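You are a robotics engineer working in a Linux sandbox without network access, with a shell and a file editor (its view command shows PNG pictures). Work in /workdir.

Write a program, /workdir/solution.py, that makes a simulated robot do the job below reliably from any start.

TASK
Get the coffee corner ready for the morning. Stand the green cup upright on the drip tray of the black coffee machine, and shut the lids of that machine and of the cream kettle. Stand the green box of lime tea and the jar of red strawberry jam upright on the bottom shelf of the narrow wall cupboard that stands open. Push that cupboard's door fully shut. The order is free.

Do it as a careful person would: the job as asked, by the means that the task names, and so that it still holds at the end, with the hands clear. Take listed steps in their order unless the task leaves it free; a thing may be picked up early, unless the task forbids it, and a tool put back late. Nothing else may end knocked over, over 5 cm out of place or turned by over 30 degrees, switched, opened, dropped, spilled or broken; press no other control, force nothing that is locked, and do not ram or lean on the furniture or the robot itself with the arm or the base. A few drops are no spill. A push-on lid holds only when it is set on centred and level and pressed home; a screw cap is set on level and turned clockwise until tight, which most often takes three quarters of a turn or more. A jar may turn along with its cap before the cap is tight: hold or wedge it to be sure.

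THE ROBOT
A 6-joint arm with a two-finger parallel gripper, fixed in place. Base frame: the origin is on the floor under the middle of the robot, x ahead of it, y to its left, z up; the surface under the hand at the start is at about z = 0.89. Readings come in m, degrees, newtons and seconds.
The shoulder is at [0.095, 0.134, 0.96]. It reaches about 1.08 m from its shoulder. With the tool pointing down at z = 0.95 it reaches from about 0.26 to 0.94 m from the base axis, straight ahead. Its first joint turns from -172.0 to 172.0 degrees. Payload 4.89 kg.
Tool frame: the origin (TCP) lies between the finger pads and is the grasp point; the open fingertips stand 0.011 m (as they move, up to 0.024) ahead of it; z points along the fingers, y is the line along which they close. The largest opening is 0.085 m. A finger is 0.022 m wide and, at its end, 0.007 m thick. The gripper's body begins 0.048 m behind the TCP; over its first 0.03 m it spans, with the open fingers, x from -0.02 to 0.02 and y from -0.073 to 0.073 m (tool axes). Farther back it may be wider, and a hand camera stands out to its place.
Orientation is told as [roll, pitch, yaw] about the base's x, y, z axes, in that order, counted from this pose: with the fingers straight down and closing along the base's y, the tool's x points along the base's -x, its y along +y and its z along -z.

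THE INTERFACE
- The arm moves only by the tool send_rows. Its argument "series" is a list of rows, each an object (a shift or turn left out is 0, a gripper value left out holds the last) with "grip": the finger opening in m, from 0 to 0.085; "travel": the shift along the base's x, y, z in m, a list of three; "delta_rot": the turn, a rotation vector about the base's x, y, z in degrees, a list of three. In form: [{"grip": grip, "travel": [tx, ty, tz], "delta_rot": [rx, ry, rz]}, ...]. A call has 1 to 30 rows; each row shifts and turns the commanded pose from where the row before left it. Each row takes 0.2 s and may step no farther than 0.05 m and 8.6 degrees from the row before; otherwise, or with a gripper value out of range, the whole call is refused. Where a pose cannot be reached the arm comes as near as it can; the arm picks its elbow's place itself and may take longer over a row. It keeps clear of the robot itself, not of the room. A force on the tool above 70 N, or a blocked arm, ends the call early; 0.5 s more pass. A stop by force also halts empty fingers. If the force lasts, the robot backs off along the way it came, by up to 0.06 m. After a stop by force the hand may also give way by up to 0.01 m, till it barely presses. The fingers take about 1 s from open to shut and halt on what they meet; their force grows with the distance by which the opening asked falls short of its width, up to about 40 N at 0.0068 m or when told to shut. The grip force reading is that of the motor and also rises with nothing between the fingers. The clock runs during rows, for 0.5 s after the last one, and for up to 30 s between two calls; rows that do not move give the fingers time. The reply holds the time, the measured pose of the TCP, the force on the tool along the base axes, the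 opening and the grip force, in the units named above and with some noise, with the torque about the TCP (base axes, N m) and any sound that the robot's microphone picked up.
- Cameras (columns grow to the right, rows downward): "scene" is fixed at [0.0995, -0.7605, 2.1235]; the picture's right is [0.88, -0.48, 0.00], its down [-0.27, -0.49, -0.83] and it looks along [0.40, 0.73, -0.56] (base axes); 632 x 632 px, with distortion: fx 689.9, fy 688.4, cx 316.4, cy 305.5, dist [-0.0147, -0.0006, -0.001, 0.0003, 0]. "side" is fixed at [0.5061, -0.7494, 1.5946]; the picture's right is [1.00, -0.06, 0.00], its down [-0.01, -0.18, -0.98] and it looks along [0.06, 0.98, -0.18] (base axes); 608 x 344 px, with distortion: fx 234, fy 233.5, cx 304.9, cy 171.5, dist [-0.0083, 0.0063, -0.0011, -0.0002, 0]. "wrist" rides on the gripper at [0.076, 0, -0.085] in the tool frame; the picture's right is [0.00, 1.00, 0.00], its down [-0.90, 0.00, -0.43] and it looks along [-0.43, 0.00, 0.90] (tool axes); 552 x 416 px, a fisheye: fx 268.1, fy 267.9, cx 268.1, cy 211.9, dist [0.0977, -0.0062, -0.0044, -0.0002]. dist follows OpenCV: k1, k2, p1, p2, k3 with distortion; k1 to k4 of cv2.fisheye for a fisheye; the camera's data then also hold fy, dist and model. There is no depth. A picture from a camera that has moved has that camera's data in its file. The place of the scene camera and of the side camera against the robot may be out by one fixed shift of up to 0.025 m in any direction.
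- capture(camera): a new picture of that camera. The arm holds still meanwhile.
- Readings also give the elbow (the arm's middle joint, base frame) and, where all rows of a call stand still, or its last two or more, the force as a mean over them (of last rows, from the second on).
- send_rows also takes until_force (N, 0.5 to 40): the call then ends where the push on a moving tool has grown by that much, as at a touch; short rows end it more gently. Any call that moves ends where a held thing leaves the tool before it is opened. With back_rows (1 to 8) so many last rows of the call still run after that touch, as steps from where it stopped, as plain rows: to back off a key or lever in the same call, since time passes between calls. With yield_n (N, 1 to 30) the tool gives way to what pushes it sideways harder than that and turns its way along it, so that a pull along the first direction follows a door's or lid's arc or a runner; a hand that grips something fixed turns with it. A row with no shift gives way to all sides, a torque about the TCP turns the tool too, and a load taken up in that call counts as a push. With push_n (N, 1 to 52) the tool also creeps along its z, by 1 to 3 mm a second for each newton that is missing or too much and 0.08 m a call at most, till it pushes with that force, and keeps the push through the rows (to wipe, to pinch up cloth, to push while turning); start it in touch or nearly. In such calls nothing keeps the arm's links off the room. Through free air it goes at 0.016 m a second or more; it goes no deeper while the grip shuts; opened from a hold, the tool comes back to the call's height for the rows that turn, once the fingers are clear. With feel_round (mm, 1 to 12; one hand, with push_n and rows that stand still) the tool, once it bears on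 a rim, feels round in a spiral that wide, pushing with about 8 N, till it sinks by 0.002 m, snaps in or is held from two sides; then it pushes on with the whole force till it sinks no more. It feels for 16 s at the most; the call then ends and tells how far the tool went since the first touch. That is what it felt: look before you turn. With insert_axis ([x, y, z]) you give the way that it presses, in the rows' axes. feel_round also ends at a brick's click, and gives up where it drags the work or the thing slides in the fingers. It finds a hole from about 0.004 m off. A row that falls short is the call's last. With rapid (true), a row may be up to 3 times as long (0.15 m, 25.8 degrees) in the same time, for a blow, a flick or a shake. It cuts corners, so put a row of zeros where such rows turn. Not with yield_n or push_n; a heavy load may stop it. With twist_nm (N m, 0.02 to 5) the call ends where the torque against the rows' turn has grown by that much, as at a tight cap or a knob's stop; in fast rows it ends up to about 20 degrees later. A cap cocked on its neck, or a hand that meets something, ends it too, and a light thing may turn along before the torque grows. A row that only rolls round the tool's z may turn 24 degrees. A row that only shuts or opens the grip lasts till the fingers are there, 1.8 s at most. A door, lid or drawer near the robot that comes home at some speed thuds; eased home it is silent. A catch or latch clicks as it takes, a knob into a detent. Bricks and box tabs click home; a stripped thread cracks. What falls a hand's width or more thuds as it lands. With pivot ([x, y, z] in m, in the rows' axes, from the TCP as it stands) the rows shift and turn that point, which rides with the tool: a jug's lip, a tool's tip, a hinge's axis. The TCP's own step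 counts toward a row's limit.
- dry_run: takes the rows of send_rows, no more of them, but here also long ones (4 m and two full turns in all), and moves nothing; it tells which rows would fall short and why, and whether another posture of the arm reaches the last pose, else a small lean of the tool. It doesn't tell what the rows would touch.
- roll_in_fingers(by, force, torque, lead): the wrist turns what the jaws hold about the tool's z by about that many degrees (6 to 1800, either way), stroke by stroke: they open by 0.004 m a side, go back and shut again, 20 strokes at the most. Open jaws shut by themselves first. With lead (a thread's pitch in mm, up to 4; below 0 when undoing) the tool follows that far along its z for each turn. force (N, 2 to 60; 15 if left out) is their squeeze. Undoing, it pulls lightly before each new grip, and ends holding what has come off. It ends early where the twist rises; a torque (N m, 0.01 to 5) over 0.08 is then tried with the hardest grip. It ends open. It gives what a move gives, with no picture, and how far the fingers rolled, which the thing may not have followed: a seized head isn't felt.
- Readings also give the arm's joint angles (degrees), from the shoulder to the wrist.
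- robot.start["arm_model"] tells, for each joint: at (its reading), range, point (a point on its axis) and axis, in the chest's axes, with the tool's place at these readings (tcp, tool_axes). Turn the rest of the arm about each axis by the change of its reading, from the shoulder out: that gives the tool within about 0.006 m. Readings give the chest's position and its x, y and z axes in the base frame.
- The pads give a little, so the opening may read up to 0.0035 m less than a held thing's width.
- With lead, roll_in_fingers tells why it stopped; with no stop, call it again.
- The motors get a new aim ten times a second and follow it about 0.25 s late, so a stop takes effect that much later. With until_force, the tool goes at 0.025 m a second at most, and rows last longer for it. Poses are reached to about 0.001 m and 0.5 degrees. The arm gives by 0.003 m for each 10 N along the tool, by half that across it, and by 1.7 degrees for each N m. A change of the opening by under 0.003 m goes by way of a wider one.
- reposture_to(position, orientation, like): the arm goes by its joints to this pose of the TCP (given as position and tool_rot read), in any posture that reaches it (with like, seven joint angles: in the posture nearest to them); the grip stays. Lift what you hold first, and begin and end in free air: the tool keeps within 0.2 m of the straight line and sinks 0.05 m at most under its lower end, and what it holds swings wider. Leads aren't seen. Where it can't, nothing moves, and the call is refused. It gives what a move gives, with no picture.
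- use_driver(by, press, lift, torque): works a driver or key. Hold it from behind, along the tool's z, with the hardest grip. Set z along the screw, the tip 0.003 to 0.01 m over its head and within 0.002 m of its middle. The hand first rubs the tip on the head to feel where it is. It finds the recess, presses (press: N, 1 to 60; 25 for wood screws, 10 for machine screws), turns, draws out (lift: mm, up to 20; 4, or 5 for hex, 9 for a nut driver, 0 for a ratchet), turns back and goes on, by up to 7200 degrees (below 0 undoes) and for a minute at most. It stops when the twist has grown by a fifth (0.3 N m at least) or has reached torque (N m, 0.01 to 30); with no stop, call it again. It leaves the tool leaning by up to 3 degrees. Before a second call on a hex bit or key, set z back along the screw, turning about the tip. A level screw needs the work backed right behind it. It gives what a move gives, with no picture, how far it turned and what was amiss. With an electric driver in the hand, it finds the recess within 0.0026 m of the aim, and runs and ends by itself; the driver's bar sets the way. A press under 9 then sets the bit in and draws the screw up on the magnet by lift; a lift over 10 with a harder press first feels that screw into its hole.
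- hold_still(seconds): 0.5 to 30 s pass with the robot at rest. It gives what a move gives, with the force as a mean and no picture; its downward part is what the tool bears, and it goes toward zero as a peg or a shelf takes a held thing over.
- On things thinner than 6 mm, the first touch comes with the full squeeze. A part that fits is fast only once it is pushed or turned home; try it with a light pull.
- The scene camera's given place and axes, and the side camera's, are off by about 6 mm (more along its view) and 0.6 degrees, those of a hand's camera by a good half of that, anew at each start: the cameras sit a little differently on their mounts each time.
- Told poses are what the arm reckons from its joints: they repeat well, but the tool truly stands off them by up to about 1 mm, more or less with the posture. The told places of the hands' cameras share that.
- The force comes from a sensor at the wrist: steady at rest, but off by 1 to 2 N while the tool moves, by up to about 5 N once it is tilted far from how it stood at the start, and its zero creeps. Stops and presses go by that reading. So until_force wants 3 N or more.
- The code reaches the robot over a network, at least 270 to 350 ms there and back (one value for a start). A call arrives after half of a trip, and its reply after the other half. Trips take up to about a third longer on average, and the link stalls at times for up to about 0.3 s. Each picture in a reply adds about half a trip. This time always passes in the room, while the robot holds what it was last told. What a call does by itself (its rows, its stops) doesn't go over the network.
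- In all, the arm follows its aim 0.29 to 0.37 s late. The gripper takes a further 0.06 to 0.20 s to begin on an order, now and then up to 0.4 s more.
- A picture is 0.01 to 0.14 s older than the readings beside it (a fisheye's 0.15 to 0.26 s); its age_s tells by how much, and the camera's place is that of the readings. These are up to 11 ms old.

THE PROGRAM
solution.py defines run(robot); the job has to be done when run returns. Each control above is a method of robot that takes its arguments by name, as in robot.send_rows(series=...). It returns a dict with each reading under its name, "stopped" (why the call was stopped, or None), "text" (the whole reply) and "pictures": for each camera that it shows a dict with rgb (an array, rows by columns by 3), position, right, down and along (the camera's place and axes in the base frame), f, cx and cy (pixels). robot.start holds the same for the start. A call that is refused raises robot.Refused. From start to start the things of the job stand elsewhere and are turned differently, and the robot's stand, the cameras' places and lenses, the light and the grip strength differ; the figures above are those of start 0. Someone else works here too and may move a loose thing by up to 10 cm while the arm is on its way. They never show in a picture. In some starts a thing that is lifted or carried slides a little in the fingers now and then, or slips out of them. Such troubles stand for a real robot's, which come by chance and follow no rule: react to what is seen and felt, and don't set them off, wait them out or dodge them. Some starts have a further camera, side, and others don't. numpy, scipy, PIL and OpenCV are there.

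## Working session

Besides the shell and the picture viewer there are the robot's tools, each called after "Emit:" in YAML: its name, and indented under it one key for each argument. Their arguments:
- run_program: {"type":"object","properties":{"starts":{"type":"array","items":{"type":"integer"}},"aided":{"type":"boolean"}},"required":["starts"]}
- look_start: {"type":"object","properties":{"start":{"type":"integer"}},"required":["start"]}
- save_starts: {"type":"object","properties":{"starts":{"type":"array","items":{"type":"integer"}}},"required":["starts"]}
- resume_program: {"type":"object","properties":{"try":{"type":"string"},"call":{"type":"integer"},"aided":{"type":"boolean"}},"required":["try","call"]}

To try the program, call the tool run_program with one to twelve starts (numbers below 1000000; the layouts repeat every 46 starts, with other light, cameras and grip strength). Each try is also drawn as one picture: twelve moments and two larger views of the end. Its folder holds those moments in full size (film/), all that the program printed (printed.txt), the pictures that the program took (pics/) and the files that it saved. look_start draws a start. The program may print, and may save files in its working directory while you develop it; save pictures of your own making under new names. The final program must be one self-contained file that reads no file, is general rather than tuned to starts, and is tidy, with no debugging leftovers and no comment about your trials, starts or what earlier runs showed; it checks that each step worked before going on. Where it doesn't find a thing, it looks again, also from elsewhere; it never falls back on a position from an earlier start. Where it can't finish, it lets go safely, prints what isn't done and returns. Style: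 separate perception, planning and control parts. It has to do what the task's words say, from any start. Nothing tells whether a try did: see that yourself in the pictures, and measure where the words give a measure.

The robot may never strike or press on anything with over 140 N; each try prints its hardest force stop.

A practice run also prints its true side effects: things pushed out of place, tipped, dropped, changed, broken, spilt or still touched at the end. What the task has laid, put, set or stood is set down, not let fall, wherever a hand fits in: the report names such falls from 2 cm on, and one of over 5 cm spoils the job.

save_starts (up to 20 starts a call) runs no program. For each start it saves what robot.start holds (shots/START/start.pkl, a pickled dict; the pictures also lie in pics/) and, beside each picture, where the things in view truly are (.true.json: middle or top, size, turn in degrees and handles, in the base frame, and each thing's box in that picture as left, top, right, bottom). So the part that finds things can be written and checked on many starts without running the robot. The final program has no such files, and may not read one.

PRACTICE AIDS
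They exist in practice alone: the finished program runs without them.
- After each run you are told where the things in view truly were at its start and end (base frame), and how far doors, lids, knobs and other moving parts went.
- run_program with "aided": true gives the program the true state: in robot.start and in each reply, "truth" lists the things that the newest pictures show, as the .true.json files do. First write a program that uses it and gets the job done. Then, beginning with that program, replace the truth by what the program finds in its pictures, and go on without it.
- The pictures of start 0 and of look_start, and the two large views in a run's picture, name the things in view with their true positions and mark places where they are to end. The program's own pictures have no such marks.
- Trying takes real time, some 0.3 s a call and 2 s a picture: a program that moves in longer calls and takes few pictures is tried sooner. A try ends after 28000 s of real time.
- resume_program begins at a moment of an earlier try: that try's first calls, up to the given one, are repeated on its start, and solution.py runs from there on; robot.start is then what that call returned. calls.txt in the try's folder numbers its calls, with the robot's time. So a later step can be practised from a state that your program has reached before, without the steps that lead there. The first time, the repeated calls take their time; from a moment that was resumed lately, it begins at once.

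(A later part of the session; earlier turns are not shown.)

```bash
cd /workdir; cat src/a_head.py src/b_shapes.py
```

```text
"""Gets the coffee corner ready: cup on the drip tray, both lids shut, tea and jam
on the cupboard's bottom shelf, cupboard door shut.

Parts, in order: geometry, shapes, perception, planning, control, the job.
Lengths are in metres and angles in degrees, in the base frame unless a frame is named.
"""
import copy
import itertools
from contextlib import contextmanager
from dataclasses import dataclass, field, replace

import cv2
import numpy as np
from scipy.optimize import minimize
from scipy.spatial.transform import Rotation


class Failed(Exception):
    """A step could not be done; the message tells why."""


# ======================================================================================
# Geometry
# ======================================================================================

X, Y, Z = np.eye(3)


def turn(axis, degrees):
    return Rotation.from_rotvec(np.radians(degrees) * np.asarray(axis, float)).as_matrix()


def wrap(degrees, period=360.0):
    return (degrees + period / 2) % period - period / 2


def norm(v):
    return np.linalg.norm(v, axis=-1)


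def unit(v):
    return v / (norm(v)[..., None] + 1e-12)


def dot(a, b):
    return np.sum(a * b, axis=-1)


def bearing(v):
    return np.degrees(np.arctan2(v[..., 1], v[..., 0]))


def grid(*values):
    """All combinations of the given values, one to a row."""
    return np.array(list(itertools.product(*values)), float)


class Frame:
    """A rigid placement. Calling it takes points from this frame to its parent."""

    def __init__(self, origin=(0, 0, 0), axes=np.eye(3)):
        self.origin, self.axes = np.array(origin, float), np.array(axes, float)

    @staticmethod
    def level(x, y, z, yaw):
        return Frame((x, y, z), turn(Z, yaw))

    def __call__(self, points):
        return np.asarray(points, float) @ self.axes.T + self.origin

    def __matmul__(self, other):
        return Frame(self(other.origin), self.axes @ other.axes)

    def local(self, points):
        return (np.asarray(points, float) - self.origin) @ self.axes

    def inverse(self):
        return Frame(-self.origin @ self.axes, self.axes.T)

    @property
    def yaw(self):
        return bearing(self.axes[:, 0])

    @property
    def tilt(self):
        return np.degrees(np.arccos(np.clip(self.axes[2, 2], -1, 1)))


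@dataclass
class Solid:
    """A block whose upright edges are rounded; rounded all the way it is a cylinder."""
    frame: Frame
    half: np.ndarray
    rounding: float = 0.0

    def placed(self, frame):
        return Solid(frame @ self.frame, self.half, self.rounding)

    def distance(self, points):
        q = np.abs(self.frame.local(points)) - self.half
        x, y, z = q[..., 0] + self.rounding, q[..., 1] + self.rounding, q[..., 2]
        return self._corner(self._corner(x, y) - self.rounding, z)

    @staticmethod
    def _corner(a, b):
        return np.where((a > 0) & (b > 0), np.sqrt(a * a + b * b), np.maximum(a, b))


def block(xs, ys, zs, rounding=0.0):
    spans = np.array([xs, ys, zs], float)
    return Solid(Frame(spans.mean(1)), np.ptp(spans, axis=1) / 2, rounding)


def post(x, y, radius, zs):
    return block((x - radius, x + radius), (y - radius, y + radius), zs, radius)


def placed(solids, frame):
    return [solid.placed(frame) for solid in solids]


def ring(radius, z, count, x=0.0, y=0.0):
    a = np.linspace(0, 2 * np.pi, count, endpoint=False)
    return np.c_[x + radius * np.cos(a), y + radius * np.sin(a), np.full(count, z)]


# A pose of the tool is (x, y, z, heading, pitch): the fingers point along the heading, dip
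# below the horizontal by the pitch, and always close along a level line.

def tool_axes(poses):
    heading, pitch = np.radians(poses[..., 3]), np.radians(poses[..., 4])
    ahead = np.stack([np.cos(heading), np.sin(heading), 0 * heading], -1)
    cos, sin = np.cos(pitch)[..., None], np.sin(pitch)[..., None]
    return np.stack([-sin * ahead - cos * Z, np.cross(Z, ahead), cos * ahead - sin * Z], -1)


def tool_frame(pose):
    return Frame(pose[:3], tool_axes(pose))


def pose_with(tool_point, at, heading, pitch):
    """The pose that brings a point given in the tool frame to a place."""
    pose = np.r_[at, heading, pitch].astype(float)
    pose[:3] -= tool_axes(pose) @ tool_point
    return pose


def shifted(pose, back=0.0, up=0.0, away=0.0):
    """The pose drawn back along the fingers, raised, and drawn away on the level."""
    axes = tool_axes(pose)
    return pose + np.r_[-back * axes[:, 2] + up * Z - away * np.cross(axes[:, 1], Z), 0, 0]


# ======================================================================================
# Shapes of the hand, the furniture, the appliances and the loose things
# ======================================================================================

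OPEN = 0.085
HAND_CAMERA = np.array([0.076, 0, -0.085])


def finger_advance(opening):
    """How far the fingertips move ahead as the jaws close to this opening."""
    return 0.013 * (1 - (min(opening, OPEN) / OPEN) ** 2.3)


def hand_spheres(opening):
    """Rows of (x, y, z, radius) in the tool frame that cover the hand; the first eight are the fingers."""
    y, z = opening / 2, finger_advance(opening)
    paired = [(0, y + 0.004, z + 0.002, 0.011), (0, y + 0.005, z - 0.01, 0.011), (0, y + 0.006, z - 0.023, 0.012),
              (0, y + 0.018, z - 0.042, 0.016), (0, y / 2 + 0.037, -0.064, 0.016), (0, y / 4 + 0.045, -0.086, 0.016),
              (0, 0.026, -0.076, 0.021), (-0.04, 0.008, -0.089, 0.017), (-0.04, 0.008, -0.11, 0.017)]
    single = [(0, 0, -0.068, 0.023), (0.081, 0, -0.098, 0.02), (0.052, 0, -0.113, 0.012)]
    single += [(0, 0, depth, 0.041) for depth in np.linspace(-0.115, -0.26, 6)]
    return np.array([(x, s * y, z, r) for x, y, z, r in paired for s in (-1, 1)] + single)


def hand_clouds(opening):
    """Clouds of points in the tool frame whose hulls cover what the hand camera sees of the hand."""
    y, z = opening / 2, finger_advance(opening)
    finger = grid((-0.011, 0.011), (y, y + 0.01), (z - 0.03, z + 0.011))
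    link = [(0, -0.08), (y - 0.008, z - 0.04), (y + 0.01, z - 0.027), (y + 0.031, z - 0.034), (y / 2 + 0.052, -0.08)]
    palm = [(0, -0.08), (0, -0.049), (0.017, -0.049), (0.04, -0.08)]
    clouds = [finger] + [np.insert(flat, 0, 0.0135, axis=1) for flat in (link, palm)]
    return [cloud * (1, side, 1) for cloud in clouds for side in (-1, 1)]


COUNTER_Z, TRAY_Z, SHELF_Z = 0.89, 0.912, 1.497

# Kitchen frame: origin on the floor under the cupboard door's hinge, x to the right along
# the wall, y into the wall.
FURNITURE = [
    block((-3, 3), (-0.30, 0.5), (0, COUNTER_Z)),               # counter
    block((-3, 3), (-0.34, 0.5), (0, 0.86)),                    # its fronts, handles and knobs
    block((-3, 3), (0.315, 1), (0, 3)),                         # wall
    block((-2, -0.60), (-0.23, 0.3), (0.8, 0.90)),              # draining board
    block((0.035, 0.65), (-0.25, 0.28), (0.8, 0.935)),          # hob
    block((-0.40, 0), (0.02, 0.4), (1.48, SHELF_Z)),            # bottom shelf
    block((-0.40, 0), (0.04, 0.4), (1.703, 2.2)),               # upper shelf with its jars
    block((-0.40, 0), (0.23, 0.4), (1.48, 1.72)),               # packets at the back
    block((-0.40, -0.382), (0.02, 0.4), (1.48, 2.2)),           # cupboard's left side
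    block((-0.014, 0.003), (0.02, 0.4), (1.48, 2.2)),           # cupboard's right side
    block((-3, -0.399), (0, 0.4), (1.475, 2.2)),                # neighbouring cupboards
    block((-0.45, -0.42), (-0.04, 0), (1.50, 1.66)),            # their nearest handle
    block((0, 0.65), (-0.16, 0.4), (1.66, 2.2)),                # cooker hood
    block((-1.5, 1.0), (-2, -0.85), (0, 1.0)),                  # table and chairs
]
WORKTOP = (-0.66, 0.08), (-0.30, 0.12)                          # where loose things may be
SHELF = (-0.36, -0.04), (0.05, 0.13)
BACK_STRIP = (-0.55, 0.0), (-0.05, 0.2)                         # where appliances may be
UNSURVEYED = [                                                  # kept clear of until it has been looked at
    block(*WORKTOP, (0.8, 1.02)),
    block((-0.6, 0.03), (-0.03, 0.3), (0.8, 1.19)),
    block((-0.6, 0.03), (0.06, 0.3), (0.8, 1.37)),
    block((-0.03, 0.04), (-0.4, 0), (1.48, 2.2)),
]

# Brewer frame: origin under the middle of the drip tray, y toward the machine's back.
BREWER = [
    block((-0.077, 0.077), (-0.066, 0.25), (0.8, TRAY_Z), 0.06),    # foot
    block((-0.055, 0.055), (0.06, 0.25), (0.8, 1.12), 0.025),       # column and tank
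    block((-0.058, 0.058), (-0.016, 0.138), (1.07, 1.172), 0.05),   # head with its buttons
    block((-0.045, 0.045), (0.01, 0.12), (1.05, 1.1), 0.04),        # underside of the head
    post(0, 0.003, 0.011, (1.035, 1.1)),                            # spout
]

# Kettle frame: origin under the middle of the body, y away from the handle.
KETTLE = [
    post(0, 0, 0.09, (0.8, 0.925)),                             # base
    post(0, 0, 0.08, (0.8, 1.0)),                               # body
    post(0, 0, 0.069, (0.8, 1.105)),
    block((-0.014, 0.014), (-0.137, 0), (0.93, 1.10)),          # handle
    post(-0.085, -0.054, 0.022, (0.8, 0.945)),                  # switch
]


@dataclass(eq=False)
class Flap:
    """A hinged part. In its own frame x runs from the hinge to the free edge, y out of its
    outer face and z along the hinge; it opens by turning about z."""
    name: str
    owner: str
    hinge: Frame
    solids: list
    widest: float

    def frame(self, owner_frame, angle):
        return owner_frame @ self.hinge @ Frame.level(0, 0, 0, angle)


BREWER_LID = Flap("coffee machine's lid", "brewer", Frame((0, 0.132, 1.175), np.c_[-Y, Z, -X]),
                  [block((0, 0.148), (0, 0.031), (-0.06, 0.06)),
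                   block((0.14, 0.173), (0.004, 0.016), (-0.018, 0.018))], 80)
KETTLE_LID = Flap("kettle's lid", "kettle", Frame((0, -0.059, 1.105), np.c_[Y, Z, X]),
                  [block((0, 0.104), (-0.012, 0.012), (-0.057, 0.057)),
                   block((0.062, 0.087), (0, 0.027), (-0.012, 0.012))], 82)
DOOR = Flap("cupboard door", "kitchen", Frame.level(0, 0, 1.481, 180),
            [block((0, 0.396), (-0.019, 0), (0, 0.7)),
             block((0.358, 0.374), (0, 0.038), (0.025, 0.175))], 95)
FLAPS = (BREWER_LID, KETTLE_LID, DOOR)


@dataclass(eq=False)
class Kind:
    """A loose thing. Its frame's origin is the middle of its foot."""
    name: str
    body: Solid
    handle: list = field(default_factory=list)

    @property
    def height(self):
        return 2 * self.body.half[2]

    @property
    def round(self):
        return self.body.rounding > 0

    @property
    def solids(self):
        return [self.body] + self.handle

    @property
    def hull(self):
        """Points spread over the outside."""
        parts = [solid.frame(grid(*[(-1, 0, 1)] * 3) * solid.half) for solid in self.solids if not solid.rounding]
        if self.round:
            parts += [ring(self.body.rounding, z, 12) for z in (0, self.height / 2, self.height)]
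        return np.vstack(parts)


CUP = Kind("cup", post(0, 0, 0.035, (0, 0.078)), [block((0.035, 0.074), (-0.006, 0.006), (0.016, 0.072))])
JAR = Kind("jam jar", post(0, 0, 0.035, (0, 0.094)))
BOX = Kind("tea box", block((-0.04, 0.04), (-0.03, 0.03), (0, 0.12)))
KINDS = (BOX, JAR, CUP)


@dataclass
class Scene:
    """What is known of the room: frames of the fixtures and things, angles of the flaps, grasps that failed."""
    kitchen: Frame
    brewer: Frame = None
    kettle: Frame = None
    angles: dict = field(default_factory=dict)
    things: dict = field(default_factory=dict)
    failed_grasps: list = field(default_factory=list)

    def flap_frame(self, flap, angle=None):
        return flap.frame(getattr(self, flap.owner), self.angles[flap] if angle is None else angle)

    def with_thing(self, kind, frame):
        return replace(self, things={**self.things, kind: frame})

    def solids(self, without=None):
        solids = placed(FURNITURE, self.kitchen)
        if self.brewer and self.kettle:
            solids += placed(BREWER, self.brewer) + placed(KETTLE, self.kettle)
        else:
            solids += placed(UNSURVEYED, self.kitchen)
        for flap in self.angles:
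            if flap is not without:
                solids += placed(flap.solids, self.flap_frame(flap))
        for kind, frame in self.things.items():
            if kind is not without:
                solids += placed(kind.solids, frame)
        return solids
```

```bash
cd /workdir; cat src/c1_view.py src/c2_fit.py src/c3_models.py
```

```text
# ======================================================================================
# Perception
# ======================================================================================

def ramp(values, low, high):
    return np.clip((values - low) / (high - low), 0, 1)


def blurred(image, sigma):
    return cv2.GaussianBlur(image, (0, 0), sigma)


def in_sight(points, eye, solids, depth):
    """For which points the line to the eye runs no deeper than this through any of the solids."""
    seen = np.ones(len(points), bool)
    for solid in solids:
        sight = points[:, None] + np.geomspace(0.015, 0.8, 28)[:, None] * (eye - points[:, None])
        seen &= solid.distance(sight).min(1) > -depth
    return seen


class Colours:
    """A picture's pixels against the grey of the room; each method rates them from 0 to 1."""

    def __init__(self, rgb):
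        pixels = rgb[::4, ::4].reshape(-1, 3)
        low, high = pixels.min(1), pixels.max(1)
        pale = pixels[(low >= np.median(low) * 0.7) & (high < 1.3 * low)]
        self.logs = np.log((rgb + 4) / (np.median(pale if len(pale) else pixels, 0) + 4))
        red, green, blue = np.moveaxis(self.logs, -1, 0)
        self.green, self.warm, self.light = 2 * green - red - blue, red - blue, np.exp(self.logs.max(-1))

    def deep_green(self):
        return ramp(self.green - 2 * self.warm, 0.38, 0.68) * ramp(self.green, 0.1, 0.25)

    def pale_green(self):
        return (ramp(self.green, 0.1, 0.22) * ramp(self.green - self.warm, 0, 0.12)
                * ramp(self.green - 4 * self.warm, 0.65, 0.45) * ramp(blurred(self.deep_green(), 4), 0.3, 0.12))

    def jam(self):
        return ramp(self.warm - self.green, 0.1, 0.36) * ramp(self.light, 0.08, 0.2)

    def black(self):
        return ramp(self.light, 0.6, 0.3)

    def cream(self):
        return ramp(self.warm + self.green, 0.08, 0.2) * ramp(self.warm, 0.4, 0.3) * ramp(self.light, 0.5, 0.8)

    def wood(self):
        return ramp(self.warm, 0.17, 0.3) * ramp(np.abs(self.green), 0.2, 0.1)


class View:
    """A picture with its camera. The pixels of `hidden` clouds of points don't count."""

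    def __init__(self, picture, hidden=(), correction=Frame()):
        axes = Rotation.from_matrix(np.c_[picture["right"], picture["down"], picture["along"]]).as_matrix()
        self.frame = Frame(picture["position"], axes) @ correction
        self.focal = np.array([picture["f"], picture.get("fy", picture["f"])])
        self.centre = np.array([picture["cx"], picture["cy"]])
        self.fisheye = picture.get("model") == "fisheye"
        self.radial = np.r_[1, picture.get("dist", ())[:4 if self.fisheye else 2]][::-1]
        self.colours = Colours(blurred(np.asarray(picture["rgb"], np.float32), 0.8))
        rows, columns = np.indices(self.colours.light.shape)
        in_lens = np.hypot(columns - self.centre[0], rows - self.centre[1]) < (1.2 if self.fisheye else 9) * self.focal[0]
        self.mask = in_lens.astype(np.float32)
        for cloud in hidden:
            cv2.fillConvexPoly(self.mask, cv2.convexHull(self.project(cloud).astype(np.int32)), 0)
        self.mask = cv2.erode(self.mask, np.ones((7, 7)))
        self._tones, self._borders = {}, {}

    def corrected(self, correction):
        view = copy.copy(self)
        view.frame = self.frame @ correction
        return view

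    def project(self, points):
        local = self.frame.local(points)
        radius = norm(local[..., :2]) + 1e-9
        angle = np.minimum(np.arctan2(radius, local[..., 2]), 1.25)
        spread = angle if self.fisheye else np.tan(angle)
        return local[..., :2] * (spread * np.polyval(self.radial, spread ** 2) / radius)[..., None] * self.focal + self.centre

    @staticmethod
    def sample(image, pixels):
        """The image's values at a table of pixels; zero outside it."""
        return cv2.remap(image, pixels.astype(np.float32), None, cv2.INTER_LINEAR)

    def tone(self, tone):
        if tone not in self._tones:
            self._tones[tone] = tone(self.colours)
        return self._tones[tone]

    def borders(self, tone, blur):
        """Without a tone: edges, as vectors at twice their normal's angle. With a tone: its
        gradient. Both are spread by the blur and are about 1 long on a clear border."""
        if (tone, blur) not in self._borders:
            if tone is None:
                down, right = np.gradient(np.exp(0.5 * self.colours.logs), axis=(0, 1))
                field_ = np.dstack([dot(right, right) - dot(down, down), 2 * dot(right, down)])
                field_ /= (cv2.dilate(norm(field_), np.ones((5, 5))) + 0.025 ** 2)[..., None]
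            else:
                field_ = np.dstack(np.gradient(self.tone(tone))[::-1]) * 2.5
            self._borders[tone, blur] = blurred(field_ * self.mask[..., None], blur) * float(np.hypot(blur, 1))
        return self._borders[tone, blur]

    def shows(self, points, solids=()):
        """Which points lie in the picture and behind none of the solids."""
        in_picture = self.sample(self.mask, self.project(points)[None])[0] > 0.9
        return in_picture & in_sight(points, self.frame.origin, solids, 0.003)


# ---- Fitting outlines to pictures ----------------------------------------------------

@dataclass
class Part:
    """A convex cloud of points, seen by its silhouette, or else a line through its points.
    The tone lies inside the silhouette, or to the right of the line."""
    points: np.ndarray
    tone: object = None
    cloud: bool = True

    def trace(self, eye, spacing, opaque=()):
        """Points of the outline that the eye sees past the opaque solids, and its direction at them."""
        corners = self.points
        if self.cloud:
            rays = unit(corners - eye)
            ahead = unit(rays.mean(0))
            right = unit(np.cross(ahead, (0.3, 0.5, 0.8)))
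            flat = rays @ np.c_[right, np.cross(ahead, right)] / np.maximum(rays @ ahead, 0.05)[:, None]
            rim = cv2.convexHull(flat.astype(np.float32) * 1000, returnPoints=False)[:, 0]
            corners = corners[np.r_[rim, rim[0]]]
        lengths = np.r_[0, np.cumsum(norm(np.diff(corners, axis=0)))]
        marks = np.arange(spacing / 2, lengths[-1], spacing)
        sides = np.searchsorted(lengths, marks) - 1
        directions = unit(np.diff(corners, axis=0))[sides]
        points = corners[sides] + (marks - lengths[sides])[:, None] * directions
        seen = in_sight(points, eye, opaque, 0.001)
        return points[seen], directions[seen]


def line(*points, tone=None):
    return Part(np.array(points, float), tone, cloud=False)


def turned(profile, tone=None, ys=(0,)):
    """A round part from pairs of radius and height; with two places along y it is oblong."""
    return Part(np.vstack([ring(radius, z, 36, y=y) for radius, z in profile for y in ys]), tone)


@dataclass
class Match:
    frame: Frame
    score: float        # how well the outline lies on borders, from about 0 to 1
    shown: float        # the share of the outline that the best view shows

    @property
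    def merit(self):
        return self.score * self.shown ** 0.7


def offset_frames(frame, offsets, pivot):
    """Origins and axes of the frame after rows of (shift, rotation vector) in the pivot's axes."""
    turns = Rotation.from_rotvec(offsets[:, 3:] @ pivot.axes.T, degrees=True).as_matrix()
    return pivot(offsets[:, :3]) + dot(turns, (frame.origin - pivot.origin)[..., None, :]), turns @ frame.axes


def offset_frame(frame, offset, pivot):
    origins, axes = offset_frames(frame, offset[None], pivot)
    return Frame(origins[0], axes[0])


def square(width, step, axes=np.eye(3)):
    """Shifts that cover a level square."""
    return grid(*[np.arange(step - width, width, 2 * step) / 2] * 2, [0]) @ axes.T


@dataclass
class Marks:
    """Points of an outline to be looked for in a view, and its direction at them."""
    view: View
    tone: object
    points: np.ndarray
    directions: np.ndarray

    def on_border(self, origins, axes, tolerance):
        """For each placement, how well each point lies on a border that runs its way."""
        view, turned_axes = self.view, axes.swapaxes(1, 2)
        points = origins[:, None] + self.points @ turned_axes
        pixels = view.project(points)
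        x, y = np.moveaxis(unit(view.project(points + 1e-4 * self.directions @ turned_axes) - pixels), -1, 0)
        reach = tolerance * view.focal[0] / np.median(norm(points[len(points) // 2] - view.frame.origin))
        blur = 2.0 ** np.clip(np.round(np.log2(reach + 0.1)), 0, 3)
        edges = dot(view.sample(view.borders(None, blur), pixels), np.stack([y * y - x * x, -2 * x * y], -1))
        edges = np.clip(edges, -0.5, 1)
        if self.tone is None:
            return edges
        return 0.4 * edges + 0.6 * dot(view.sample(view.borders(self.tone, blur), pixels), np.stack([-y, x], -1))


@dataclass
class Outline:
    """What a thing looks like, and the means to find its frame in views. The skin is a cloud of
    points on its flanks; those that face the camera must show its tone. Opaque solids hide its far side."""
    parts: list
    spacing: float
    skin: Part = None
    opaque: tuple = ()
    tolerance: float = 0.002

    def scorer(self, views, frame, solids=None):
        """A function that scores placements near the frame, and the share of the outline that counts:
        with solids, only what they leave in sight."""
        marks, flanks, shown = [], [], 0.0
        for view in views:
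            eye = frame.local(view.frame.origin)
            traces = [part.trace(eye, self.spacing, self.opaque) for part in self.parts]
            points, directions = map(np.vstack, zip(*traces))
            tones = np.repeat([part.tone for part in self.parts], [len(trace[0]) for trace in traces])
            keep = np.ones(len(points), bool) if solids is None else view.shows(frame(points), solids)
            shown = max(shown, keep.sum() / max(len(keep), 1))
            for tone in dict.fromkeys(tones[keep]):
                marks.append(Marks(view, tone, points[keep & (tones == tone)], directions[keep & (tones == tone)]))
            if self.skin:
                facing = dot(unit(self.skin.points * (1, 1, 0)), unit(eye - self.skin.points))
                flanks += [(view, self.skin.points[facing > 0.65 * facing.max()])] * int(facing.max() > 0.3)

        def scores(origins, axes, tolerance):
            total = sum((group.on_border(origins, axes, tolerance).sum(1) for group in marks), np.zeros(len(origins)))
            for view, points in flanks:
                pixels = view.project(origins[:, None] + points @ axes.swapaxes(1, 2))
                total *= 0.2 + 0.8 * ramp(view.sample(view.tone(self.skin.tone), pixels).mean(1), 0.05, 0.4)
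            return total / max(sum(len(group.points) for group in marks), 1)

        return scores, shown

    def rate(self, views, frame, solids=()):
        scores, shown = self.scorer(views, frame, solids)
        return Match(frame, scores(frame.origin[None], frame.axes[None], self.tolerance)[0], shown)

    def fit(self, views, frame, spread, solids=(), pivot=None, pull=0.0):
        """The best frame near a given one. Random offsets, at first with the given spread of
        shifts and turns in the pivot's axes, are narrowed down on those that score best.
        The pull is the score that an offset as large as the spread has to gain."""
        random, freedoms = np.random.default_rng(0), np.count_nonzero(spread)
        corners = np.vstack([part.points[::5] for part in self.parts])
        pivot = pivot or Frame(frame(corners.mean(0)))
        mean, scatter, best = np.zeros(6), np.diag(spread), frame
        for step in range(6 + 2 * freedoms):
            if step % 3 == 0:
                scores, _ = self.scorer(views, best, solids)
            offsets = mean + random.standard_normal((30 + 25 * freedoms, len(scatter))) @ scatter
            origins, axes = offset_frames(frame, offsets, pivot)
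            tolerance = 0.5 * norm((origins[:, None] + corners @ axes.swapaxes(1, 2)).std(0)).mean()
            costs = pull * norm(offsets / np.maximum(spread, 1e-9)) ** 2 - scores(origins, axes, tolerance)
            chosen = offsets[np.argsort(costs)[:len(offsets) // 6]]
            scatter, mean = (chosen - (mean + chosen.mean(0)) / 2) / np.sqrt(0.8 * len(chosen)), chosen.mean(0)
            best = offset_frame(frame, mean, pivot)
        return self.rate(views, best, solids)

    def search(self, views, frames, shifts, turn_spread, solids=(), count=4):
        """The best few matches, best first, among the frames moved by each of a grid of level shifts."""
        step = norm(shifts[1] - shifts[0])
        size = norm(np.vstack([part.points for part in self.parts]).std(0))
        rated, found = [], []
        for frame in frames:
            scores = self.scorer(views, frame)[0](frame.origin + shifts, frame.axes[None], step / 2)
            rated.append((scores.max(), Frame(frame.origin + shifts[np.argmax(scores)], frame.axes)))
        for _, frame in sorted(rated, key=lambda pair: -pair[0]):
            apart = [norm(frame.origin - other.origin) + size * norm(frame.axes - other.axes).max() for other in found]
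            if len(found) < count and min(apart, default=1) > 2 * step:
                found.append(frame)
        spread = (0.6 * step, 0.6 * step, 0, 0, 0, turn_spread)
        return sorted((self.fit(views, frame, spread, solids) for frame in found), key=lambda match: -match.score)


# ---- What things look like -----------------------------------------------------------

def mirrored(*points):
    """An edge of the black hand, given in millimetres, and its mirror image in y."""
    points = np.array(points) / 1000
    return [line(*points, tone=Colours.black), line(*points[::-1] * (1, -1, 1), tone=Colours.black)]


def lid_outline(profile, middles, length):
    """A black lid in its flap frame, cut off at the given distance from the hinge."""
    return Outline([Part(np.minimum(turned(profile, ys=middles).points[:, [1, 2, 0]], length), Colours.black)], 0.006)


def skin(radius, top, tone):
    return turned([(radius, z) for z in np.linspace(0.012, top, 5)], tone)


OPEN_HAND = Outline(
    mirrored((13.5, -70, -62.3), (13.5, -72.7, -39.6), (13.5, -71.8, -36.7), (13.5, -69.3, -34.6), (13.5, -65.7, -34.2))
    + mirrored((7, -65.4, -31.2), (7, -60.6, -29.3))
    + mirrored((7.5, -55.9, -20.7), (7.5, -55.9, 1.2))
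    + mirrored((8, -41.7, 10.1), (-8, -41.8, 9.4), (-11, -43, 6.4), (-11, -43, -23.5))
    + mirrored((19.5, -30, -47.5), (19.5, -21, -58))
    + mirrored((14.5, -13.9, -49.5), (14.5, -7.8, -49.7)), 0.002, tolerance=0.001)

KITCHEN_OUTLINE = Outline([
    line((-1.1, -0.3, 0.882), (0.5, -0.3, 0.882)),                                  # counter's edge
    *[line((x, -0.29, COUNTER_Z), (x, 0.1, COUNTER_Z)) for x in (-0.401, -0.391)],  # its joint
    line((-0.9, -0.23, 0.895), (-0.6, -0.23, 0.895), (-0.6, 0.29, 0.895)),          # draining board
    line((-0.9, -0.182, 0.895), (-0.6, -0.182, 0.895)),
    *[Part(grid((-half, half), (-half, half), [0]) + (0.141, y, 0.905))             # pan supports of the hob
      for y in (-0.105, 0.143) for half in (0.098, 0.106)],
    line((-0.398, 0.02, 1.48), (0, 0.02, 1.48)),                                    # cupboard's front
    line((-0.382, 0.02, 2), (-0.382, 0.02, SHELF_Z), (-0.014, 0.02, SHELF_Z)),
    *[line((-0.38, 0.04, z), (-0.014, 0.04, z)) for z in (1.703, 1.72)],
    line((-0.4, 0, 2), (-0.4, 0, 1.481), (-0.8, 0, 1.481), tone=Colours.wood),      # neighbouring door
], 0.02, tolerance=0.001)

OUTLINES = {
    "brewer": Outline([
        turned([(0.074, 0.89), (0.076, 0.907)], Colours.black, (0.015, 0.165)),     # foot
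        turned([(0.0525, 0.911)]),                                                  # drip tray
        turned([(0.054, 1.0755), (0.0595, 1.157)], Colours.black, (0.0455, 0.071)),  # head
        *[Part(ring(0.0095, -0.0065, 16, x, 1.1255)[:, [0, 2, 1]]) for x in (-0.0265, 0.0265)],  # buttons
    ], 0.008, tolerance=0.001),
    "kettle": Outline([
        turned([(0.086, 0.89), (0.089, 0.916)], Colours.black),                     # base
        turned([(0.078, 0.9225), (0.0595, 1.0945)], Colours.cream),                 # body
        turned([(0.0105, 0.968), (0.0105, 1.076)], Colours.black, (-0.122,)),       # handle
    ], 0.008, tolerance=0.001),
    BREWER_LID: lid_outline([(0.0585, -0.002), (0.0535, 0.0235), (0.0345, 0.0355)], (0.056, 0.0865), 0.145),
    KETTLE_LID: lid_outline([(0.0585, 0), (0.03, 0.005)], (0.059,), 0.102),
    DOOR: Outline([
        Part(grid((0, 0.395), (-0.018, 0), (0, 0.71)), Colours.wood),
        Part(grid((0, 0.395), (-0.018, 0), [0])),                                   # underside
        Part(grid((0.077, 0.328), [-0.002], (0.066, 0.64))),                        # panel
    ], 0.015),
    BOX: Outline([
        Part(grid((-0.039, 0.039), (-0.0297, 0.0297), (-0.001, 0.119)), Colours.deep_green),
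        Part(grid((-0.039, 0.039), (-0.0297, 0.0297), [0.119])),                    # top
    ], 0.004, skin(0.028, 0.115, Colours.deep_green), (block((-0.039, 0.039), (-0.029, 0.029), (0, 0.119)),)),
    JAR: Outline([
        turned([(0.031, 0), (0.0352, 0.008), (0.0352, 0.071), (0.031, 0.08)]),      # glass
        turned([(0.026, 0.006), (0.031, 0.014), (0.0315, 0.067)], Colours.jam),
        turned([(0.032, 0.081), (0.032, 0.0925)], Colours.black),                   # lid
        *[turned([(0.032, z)]) for z in (0.081, 0.0925)],                           # its rims
    ], 0.004, skin(0.03, 0.062, Colours.jam), (post(0, 0, 0.032, (0.081, 0.0925)), post(0, 0, 0.03, (0.07, 0.09)))),
    CUP: Outline([
        turned([(0.031, 0), (0.034, 0.004), (0.035, 0.078)], Colours.pale_green),
        turned([(0.034, 0.078)]),                                                   # mouth
    ], 0.003, skin(0.034, 0.07, Colours.pale_green), (post(0, 0, 0.034, (0.004, 0.078)),)),
}
```

```bash
cd /workdir; cat src/c4_locate.py src/e_control.py
```

```text
# ---- Finding the fixtures ------------------------------------------------------------

FINGERS_FROM_CAMERA = Frame((0, 0.03, 0.08))


def level_frames(base, xs, ys, yaws):
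    return [base @ Frame.level(x, y, 0, yaw) for x, y, yaw in grid(xs, ys, yaws)]


def cell_middles(area, cell):
    return [np.arange(low + cell / 2, high + cell / 3, cell) for low, high in area]


def sure_frame(match, least_score, name):
    if match.score < least_score:
        raise Failed(f"the {name} was not found")
    return match.frame


def find_kitchen_roughly(views):
    frames = [Frame.level(0, 0, 0, yaw) @ Frame((0.55, 0.6, 0)) for yaw in range(-100, 50, 3)]
    return [match.frame for match in KITCHEN_OUTLINE.search(views, frames, square(0.5, 0.03), 2, count=5)]


def find_kitchen(views, guesses):
    """The kitchen's frame, within a few centimetres and degrees of one of the guesses."""
    frames = [frame for guess in guesses for frame in level_frames(guess, [0], [0], np.linspace(-3.6, 3.6, 7))]
    return sure_frame(KITCHEN_OUTLINE.search(views, frames, square(0.12, 0.007), 0.6)[0], 0.25, "kitchen")


def find_appliance(kitchen, name, views):
    frames = level_frames(kitchen, *cell_middles(BACK_STRIP, 0.14), range(-40, 41, 20))
    return sure_frame(OUTLINES[name].search(views, frames, square(0.14, 0.014, kitchen.axes), 8)[0], 0.2, name)


def find_angle(scene, flap, views):
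    angles = np.arange(0, flap.widest + 1)
    matches = [OUTLINES[flap].rate(views, scene.flap_frame(flap, angle)) for angle in angles]
    best = np.argmax([match.score for match in matches])
    sure_frame(matches[best], 0.15, flap.name)
    return angles[best]


def fit_together(views, outlines, frames):
    """Refines standing frames along with the hand camera's skew, a turn about the fingers that all views share."""
    units = np.array([(0.002, 0.002, 0, 0, 0, 0.6)] * len(frames) + [(0, 0, 0, 0.3, 0.3, 0.3)])
    frames, pivots = frames + [Frame()], frames + [FINGERS_FROM_CAMERA]
    scorers = [[outline.scorer([view], frame, ()) for view in views] for outline, frame in zip(outlines, frames)]

    def offsets_of(rows):
        offsets = np.zeros((len(rows), *units.shape))
        offsets[:, units > 0] = rows
        return (offsets * units).swapaxes(0, 1)

    def cost_and_slope(row, tolerance):
        steps, costs = 0.1 * np.eye(len(row)), 0
        *offsets, skews = offsets_of(np.vstack([row, row + steps, row - steps]))
        for frame, offset, view_scorers in zip(frames, offsets, scorers):
            moved = Frame(*offset_frames(frame, offset, frame))
            for view, (scores, shown) in zip(views, view_scorers):
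                costs = costs - shown * scores(*offset_frames(moved, -skews, view.frame @ FINGERS_FROM_CAMERA), tolerance)
        return costs[0], np.subtract(*costs[1:].reshape(2, -1)) / 0.2

    row = np.zeros(np.count_nonzero(units))
    for tolerance in (0.003, 0.001):
        row = minimize(cost_and_slope, row, (tolerance,), jac=True, options={"maxiter": 40}).x
    return [offset_frame(*arguments) for arguments in zip(frames, offsets_of(row[None])[:, 0], pivots)]


def find_fixtures(kitchen, views):
    """The scene without its loose things, and the hand camera's skew."""
    kitchen = find_kitchen(views, [kitchen])
    frames = [kitchen, find_appliance(kitchen, "brewer", views), find_appliance(kitchen, "kettle", views)]
    *frames, skew = fit_together(views, (KITCHEN_OUTLINE, OUTLINES["brewer"], OUTLINES["kettle"]), frames)
    scene, views = Scene(*frames), [view.corrected(skew) for view in views]
    return replace(scene, angles={flap: find_angle(scene, flap, views) for flap in FLAPS}), skew


# ---- Finding the loose things --------------------------------------------------------

CELL, WELL_SHOWN = 0.08, 0.65
LEAST_MERIT = {BOX: 0.33, JAR: 0.29, CUP: 0.25}


def resting_places(scene):
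    """Middles of the cells that cover the worktop, the bottom shelf and the drip tray."""
    cells = [grid(*cell_middles(area, CELL), [z]) for area, z in ((WORKTOP, COUNTER_Z), (SHELF, SHELF_Z))]
    return np.vstack([scene.kitchen(np.vstack(cells)), scene.brewer((0, 0, TRAY_Z))])


def standing_postures(kind):
    return level_frames(Frame(), [0], [0], [0] if kind.round else range(0, 180, 15))


def lying_postures(kind):
    """Frames of the thing on its side, with its middle over the origin."""
    rolls = [(0, kind.body.half[0])] + [(90, kind.body.half[1])] * (not kind.round)
    return [Frame.level(0, 0, z, yaw) @ Frame((-kind.height / 2, 0, 0), turn(Y, 90) @ turn(Z, roll))
            for roll, z in rolls for yaw in range(0, 360 if kind.round else 180, 15)]


def with_handle(view, frame, last):
    """The cup's frame turned so that its handle is where green shows beside the body, or else behind it."""
    body = cv2.convexHull(view.project(frame(OUTLINES[CUP].parts[0].points * (1.1, 1.1, 1))).astype(np.int32))
    evidence = cv2.fillConvexPoly((view.colours.pale_green() - 0.3) * view.mask, body, 0)
    bow = np.radians(np.linspace(-100, 100, 24))
    bow = np.c_[0.046 + 0.023 * np.cos(bow), 0 * bow, 0.044 + 0.023 * np.sin(bow)]
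    frames = level_frames(frame, [0], [0], range(0, 360, 4))
    ratings = view.sample(blurred(evidence, 1.5), view.project([option(bow) for option in frames])).mean(1)
    if last:
        ratings -= [0.15 * min(norm(option.axes[:, 0] - last.axes[:, 0]), 1) for option in frames]
    return frames[np.argmax(ratings)]


def nearest_twin(frame, last):
    """Of the box's frames that have the same outline, the one most like its last."""
    twins = [frame] + [frame @ Frame(BOX.height * Z, turn(X, 180))] * int(frame.tilt > 45)
    twins += [twin @ Frame.level(0, 0, 0, 180) for twin in twins]
    return min(twins, key=lambda twin: norm(twin.origin - last.origin) - 0.001 * twin.axes[:, 0] @ last.axes[:, 0])


def search_thing(scene, kind, view, places, postures):
    """The best match in these postures round these places that shows well and lies in nothing else."""
    outline, solids = OUTLINES[kind], scene.solids(without=kind)
    inside = grid(*[np.linspace(-CELL, CELL, 7) / 2] * 2, (0.02, 0.05))
    places = places[view.sample(view.tone(outline.skin.tone), view.project(places[:, None] + inside)).mean(1) > 0.02]
    frames = [Frame(place) @ posture for place in places for posture in postures]
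    matches = outline.search([view], frames, square(CELL, 0.008, scene.kitchen.axes), 6 * (len(postures) > 1), solids)
    matches = [match for match in matches if match.shown > WELL_SHOWN
               and min(solid.distance(match.frame(kind.body.frame.origin)) for solid in solids) > 0.022]
    return max(matches, key=lambda match: match.merit, default=Match(None, 0, 0))


def refit_thing(scene, kind, view, frame):
    """The match close to a frame. The fit may leave the surface a little, as the camera's place is not exact."""
    spread = (0.005, 0.005, 0.0008, 0, 0, 0 if kind.round and frame.tilt < 20 else 4)
    match = OUTLINES[kind].fit([view], frame, spread, scene.solids(without=kind), pull=0.025)
    return replace(match, frame=Frame((*match.frame.origin[:2], frame.origin[2]), match.frame.axes))


def share_in_sight(scene, kind, view):
    """How much of the thing's outline the view would show if it were at its last place."""
    return OUTLINES[kind].rate([view], scene.things[kind], scene.solids(without=kind)).shown


def still_shows(scene, kind, view):
    return refit_thing(scene, kind, view, scene.things[kind]).merit >= LEAST_MERIT[kind]


def find_thing(scene, kind, view, lost):
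    """The frame in which the view shows the thing at rest, or None. One that isn't lost is
    looked for near its last place only."""
    last, places, least = scene.things.get(kind), resting_places(scene), LEAST_MERIT[kind]
    match = refit_thing(scene, kind, view, last) if last else Match(None, 0, 0)
    if not lost:
        places = places[norm(places - last.origin) < 0.17]
    for postures, margin in [(standing_postures(kind), 1.15)] + [(lying_postures(kind), 1.25)] * lost:
        other = search_thing(scene, kind, view, places, postures)
        match = other if other.merit > margin * max(match.merit, least) else match
    if match.merit < least:
        return None
    if kind is CUP:
        return with_handle(view, match.frame, last)
    return nearest_twin(match.frame, last) if kind is BOX and last else match.frame


def find_held(kind, view, tool, hold):
    """The held thing's frame in the tool frame, or None. Between the pads it can only slide and swing."""
    same, *slid = [OUTLINES[kind].fit([view], Frame(-slide * Z) @ tool @ hold, (0.004, 0.001, 0.004, 0, 3, 0),
                                      pivot=tool, pull=0.01) for slide in (0, 0.011, 0.022, 0.033)]
    match = max([replace(same, score=1.15 * same.score)] + slid, key=lambda match: match.score)
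    return tool.inverse() @ match.frame if match.score > LEAST_MERIT[kind] else None


class Eyes:
    """Takes views. The open hand in the hand camera's pictures tells how that camera sits on its mount."""

    def __init__(self, robot, arm):
        self.robot, self.arm, self.mount, self.skew = robot, arm, Match(Frame(), 0.4, 1), Frame()

    def _picture(self, camera):
        return self.robot.capture(camera=camera)["pictures"][camera]

    def room_views(self):
        return [View(self._picture(camera)) for camera in self.robot.start["pictures"] if camera != "wrist"]

    def hand_view(self):
        picture, tool = self._picture("wrist"), self.arm.frame
        if self.mount.score < 0.75 and self.arm.opening > OPEN - 0.001:
            view = View(picture)
            hand = OPEN_HAND.fit([view], tool, (0.003, 0.003, 0.006, 0, 0, 0), pivot=view.frame)
            if hand.score > self.mount.score:
                self.mount = replace(hand, frame=view.frame.inverse() @ tool @ hand.frame.inverse() @ view.frame)
        view = View(picture, [tool(cloud) for cloud in hand_clouds(self.arm.opening)], self.mount.frame)
        return view.corrected(self.skew)


# ======================================================================================
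# Control
# ======================================================================================

FREE_STEP, LOADED_STEP, GENTLE_STEP, FEELING_STEP = 0.04, 0.026, 0.012, 0.002   # travel per row
ROWS_PER_RUN, SETTLE_ROWS = 23, 2
TOOL_AT_ZERO = np.diag([-1.0, 1.0, -1.0])
CARTON_SQUEEZE, PAD_STIFFNESS = 13.0, 6000.0        # newtons, and newtons per metre


class Arm:
    """Turns ways of poses into rows and keeps the latest readings."""

    def __init__(self, robot):
        self.robot, self.reading, self.asked_opening = robot, robot.start, OPEN

    @property
    def frame(self):
        rotation = Rotation.from_euler("xyz", self.reading["tool_rot"], degrees=True)
        return Frame(self.reading["position"], rotation.as_matrix() @ TOOL_AT_ZERO)

    @property
    def pose(self):
        x, y, z = self.frame.axes.T
        return np.r_[self.frame.origin, bearing(y) - 90, np.degrees(np.arctan2(-z[2], -x[2]))]

    @property
    def opening(self):
        return self.reading["opening"]

    def holds(self, width):
        """Whether something about this wide keeps the fingers apart."""
        return self.opening > self.asked_opening + 0.001 and abs(self.opening - width) < 0.012

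    def grip(self, opening):
        self.asked_opening = float(np.clip(opening, 0, OPEN))
        for _ in range(2):
            if not self._send([{"grip": self.asked_opening}] * 2):
                break

    def grip_gently(self, width):
        """Closes on a carton step by step, until the squeeze holds it without crushing it."""
        self.grip(width)
        for _ in range(8):
            missing = CARTON_SQUEEZE - self.reading["grip_force"]
            if missing > 2 and self.opening > width - 0.009:
                self.grip(self.asked_opening - missing / PAD_STIFFNESS)

    def glide(self, poses, step=GENTLE_STEP, until_force=None):
        """Moves through the poses with a soft start and end."""
        stopped = self._follow(poses, step, until_force)
        if stopped:
            raise Failed(stopped)

    def travel(self, route, step):
        """Moves from corner to corner of a route, halting at each."""
        if route is None:
            raise Failed("no free way for the arm")
        for corner in route[1:]:
            self.glide([corner], step)

    def feel(self, shift, force):
        """Creeps by the shift at most, and tells whether it met something on the way."""
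        return "force" in (self._follow([self.pose + np.r_[shift, 0, 0]], FEELING_STEP, force) or "")

    def _follow(self, poses, step, until_force):
        """Returns why the arm stopped early, or None."""
        corners = np.vstack([unwound(self.pose), poses])
        corners[1:, 3] += unwound(corners[1])[3] - corners[1, 3]
        way = along(corners, 0.003)
        steps = np.abs(np.diff(way, axis=0))
        turn_step = min(7.0, 300 * step)
        rows = np.max([norm(steps[:, :3]) / step, norm(steps[:, 3:]) / turn_step,
                       np.abs(wrap(np.diff(solve_arm(way)[0], axis=0))).max(1) / (1.4 * turn_step)], 0)
        clock = np.r_[0, np.cumsum(rows)]
        marks = np.linspace(0, clock[-1], int(clock[-1] / ROWS_PER_RUN) + 2)
        for begin, end in zip(marks, marks[1:]):
            speeds = np.convolve(np.ones(int(end - begin) + 1), np.ones(4 if step > GENTLE_STEP else 2))
            ticks = begin + (end - begin) * np.cumsum(speeds) / speeds.sum()
            targets = np.array([np.interp(ticks, clock, column) for column in way.T]).T
            stopped = self._run([tool_frame(pose) for pose in targets], until_force)
            if stopped:
                return stopped
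        return None

    def _run(self, frames, until_force):
        rows, last = [], self.frame
        for frame in frames + frames[-1:] * SETTLE_ROWS:
            rotation = Rotation.from_matrix(frame.axes @ last.axes.T).as_rotvec(degrees=True)
            rows.append({"travel": (frame.origin - last.origin).tolist(), "delta_rot": rotation.tolist()})
            last = frame
        stopped = self._send(rows, **({"until_force": until_force} if until_force else {}))
        return stopped or ("the arm fell short" if norm(self.frame.origin - last.origin) > 0.012 else None)

    def _send(self, rows, **options):
        try:
            self.reading = self.robot.send_rows(series=rows, **options)
        except self.robot.Refused as refusal:
            raise Failed(f"a move was refused: {refusal}") from refusal
        return self.reading["stopped"]
```

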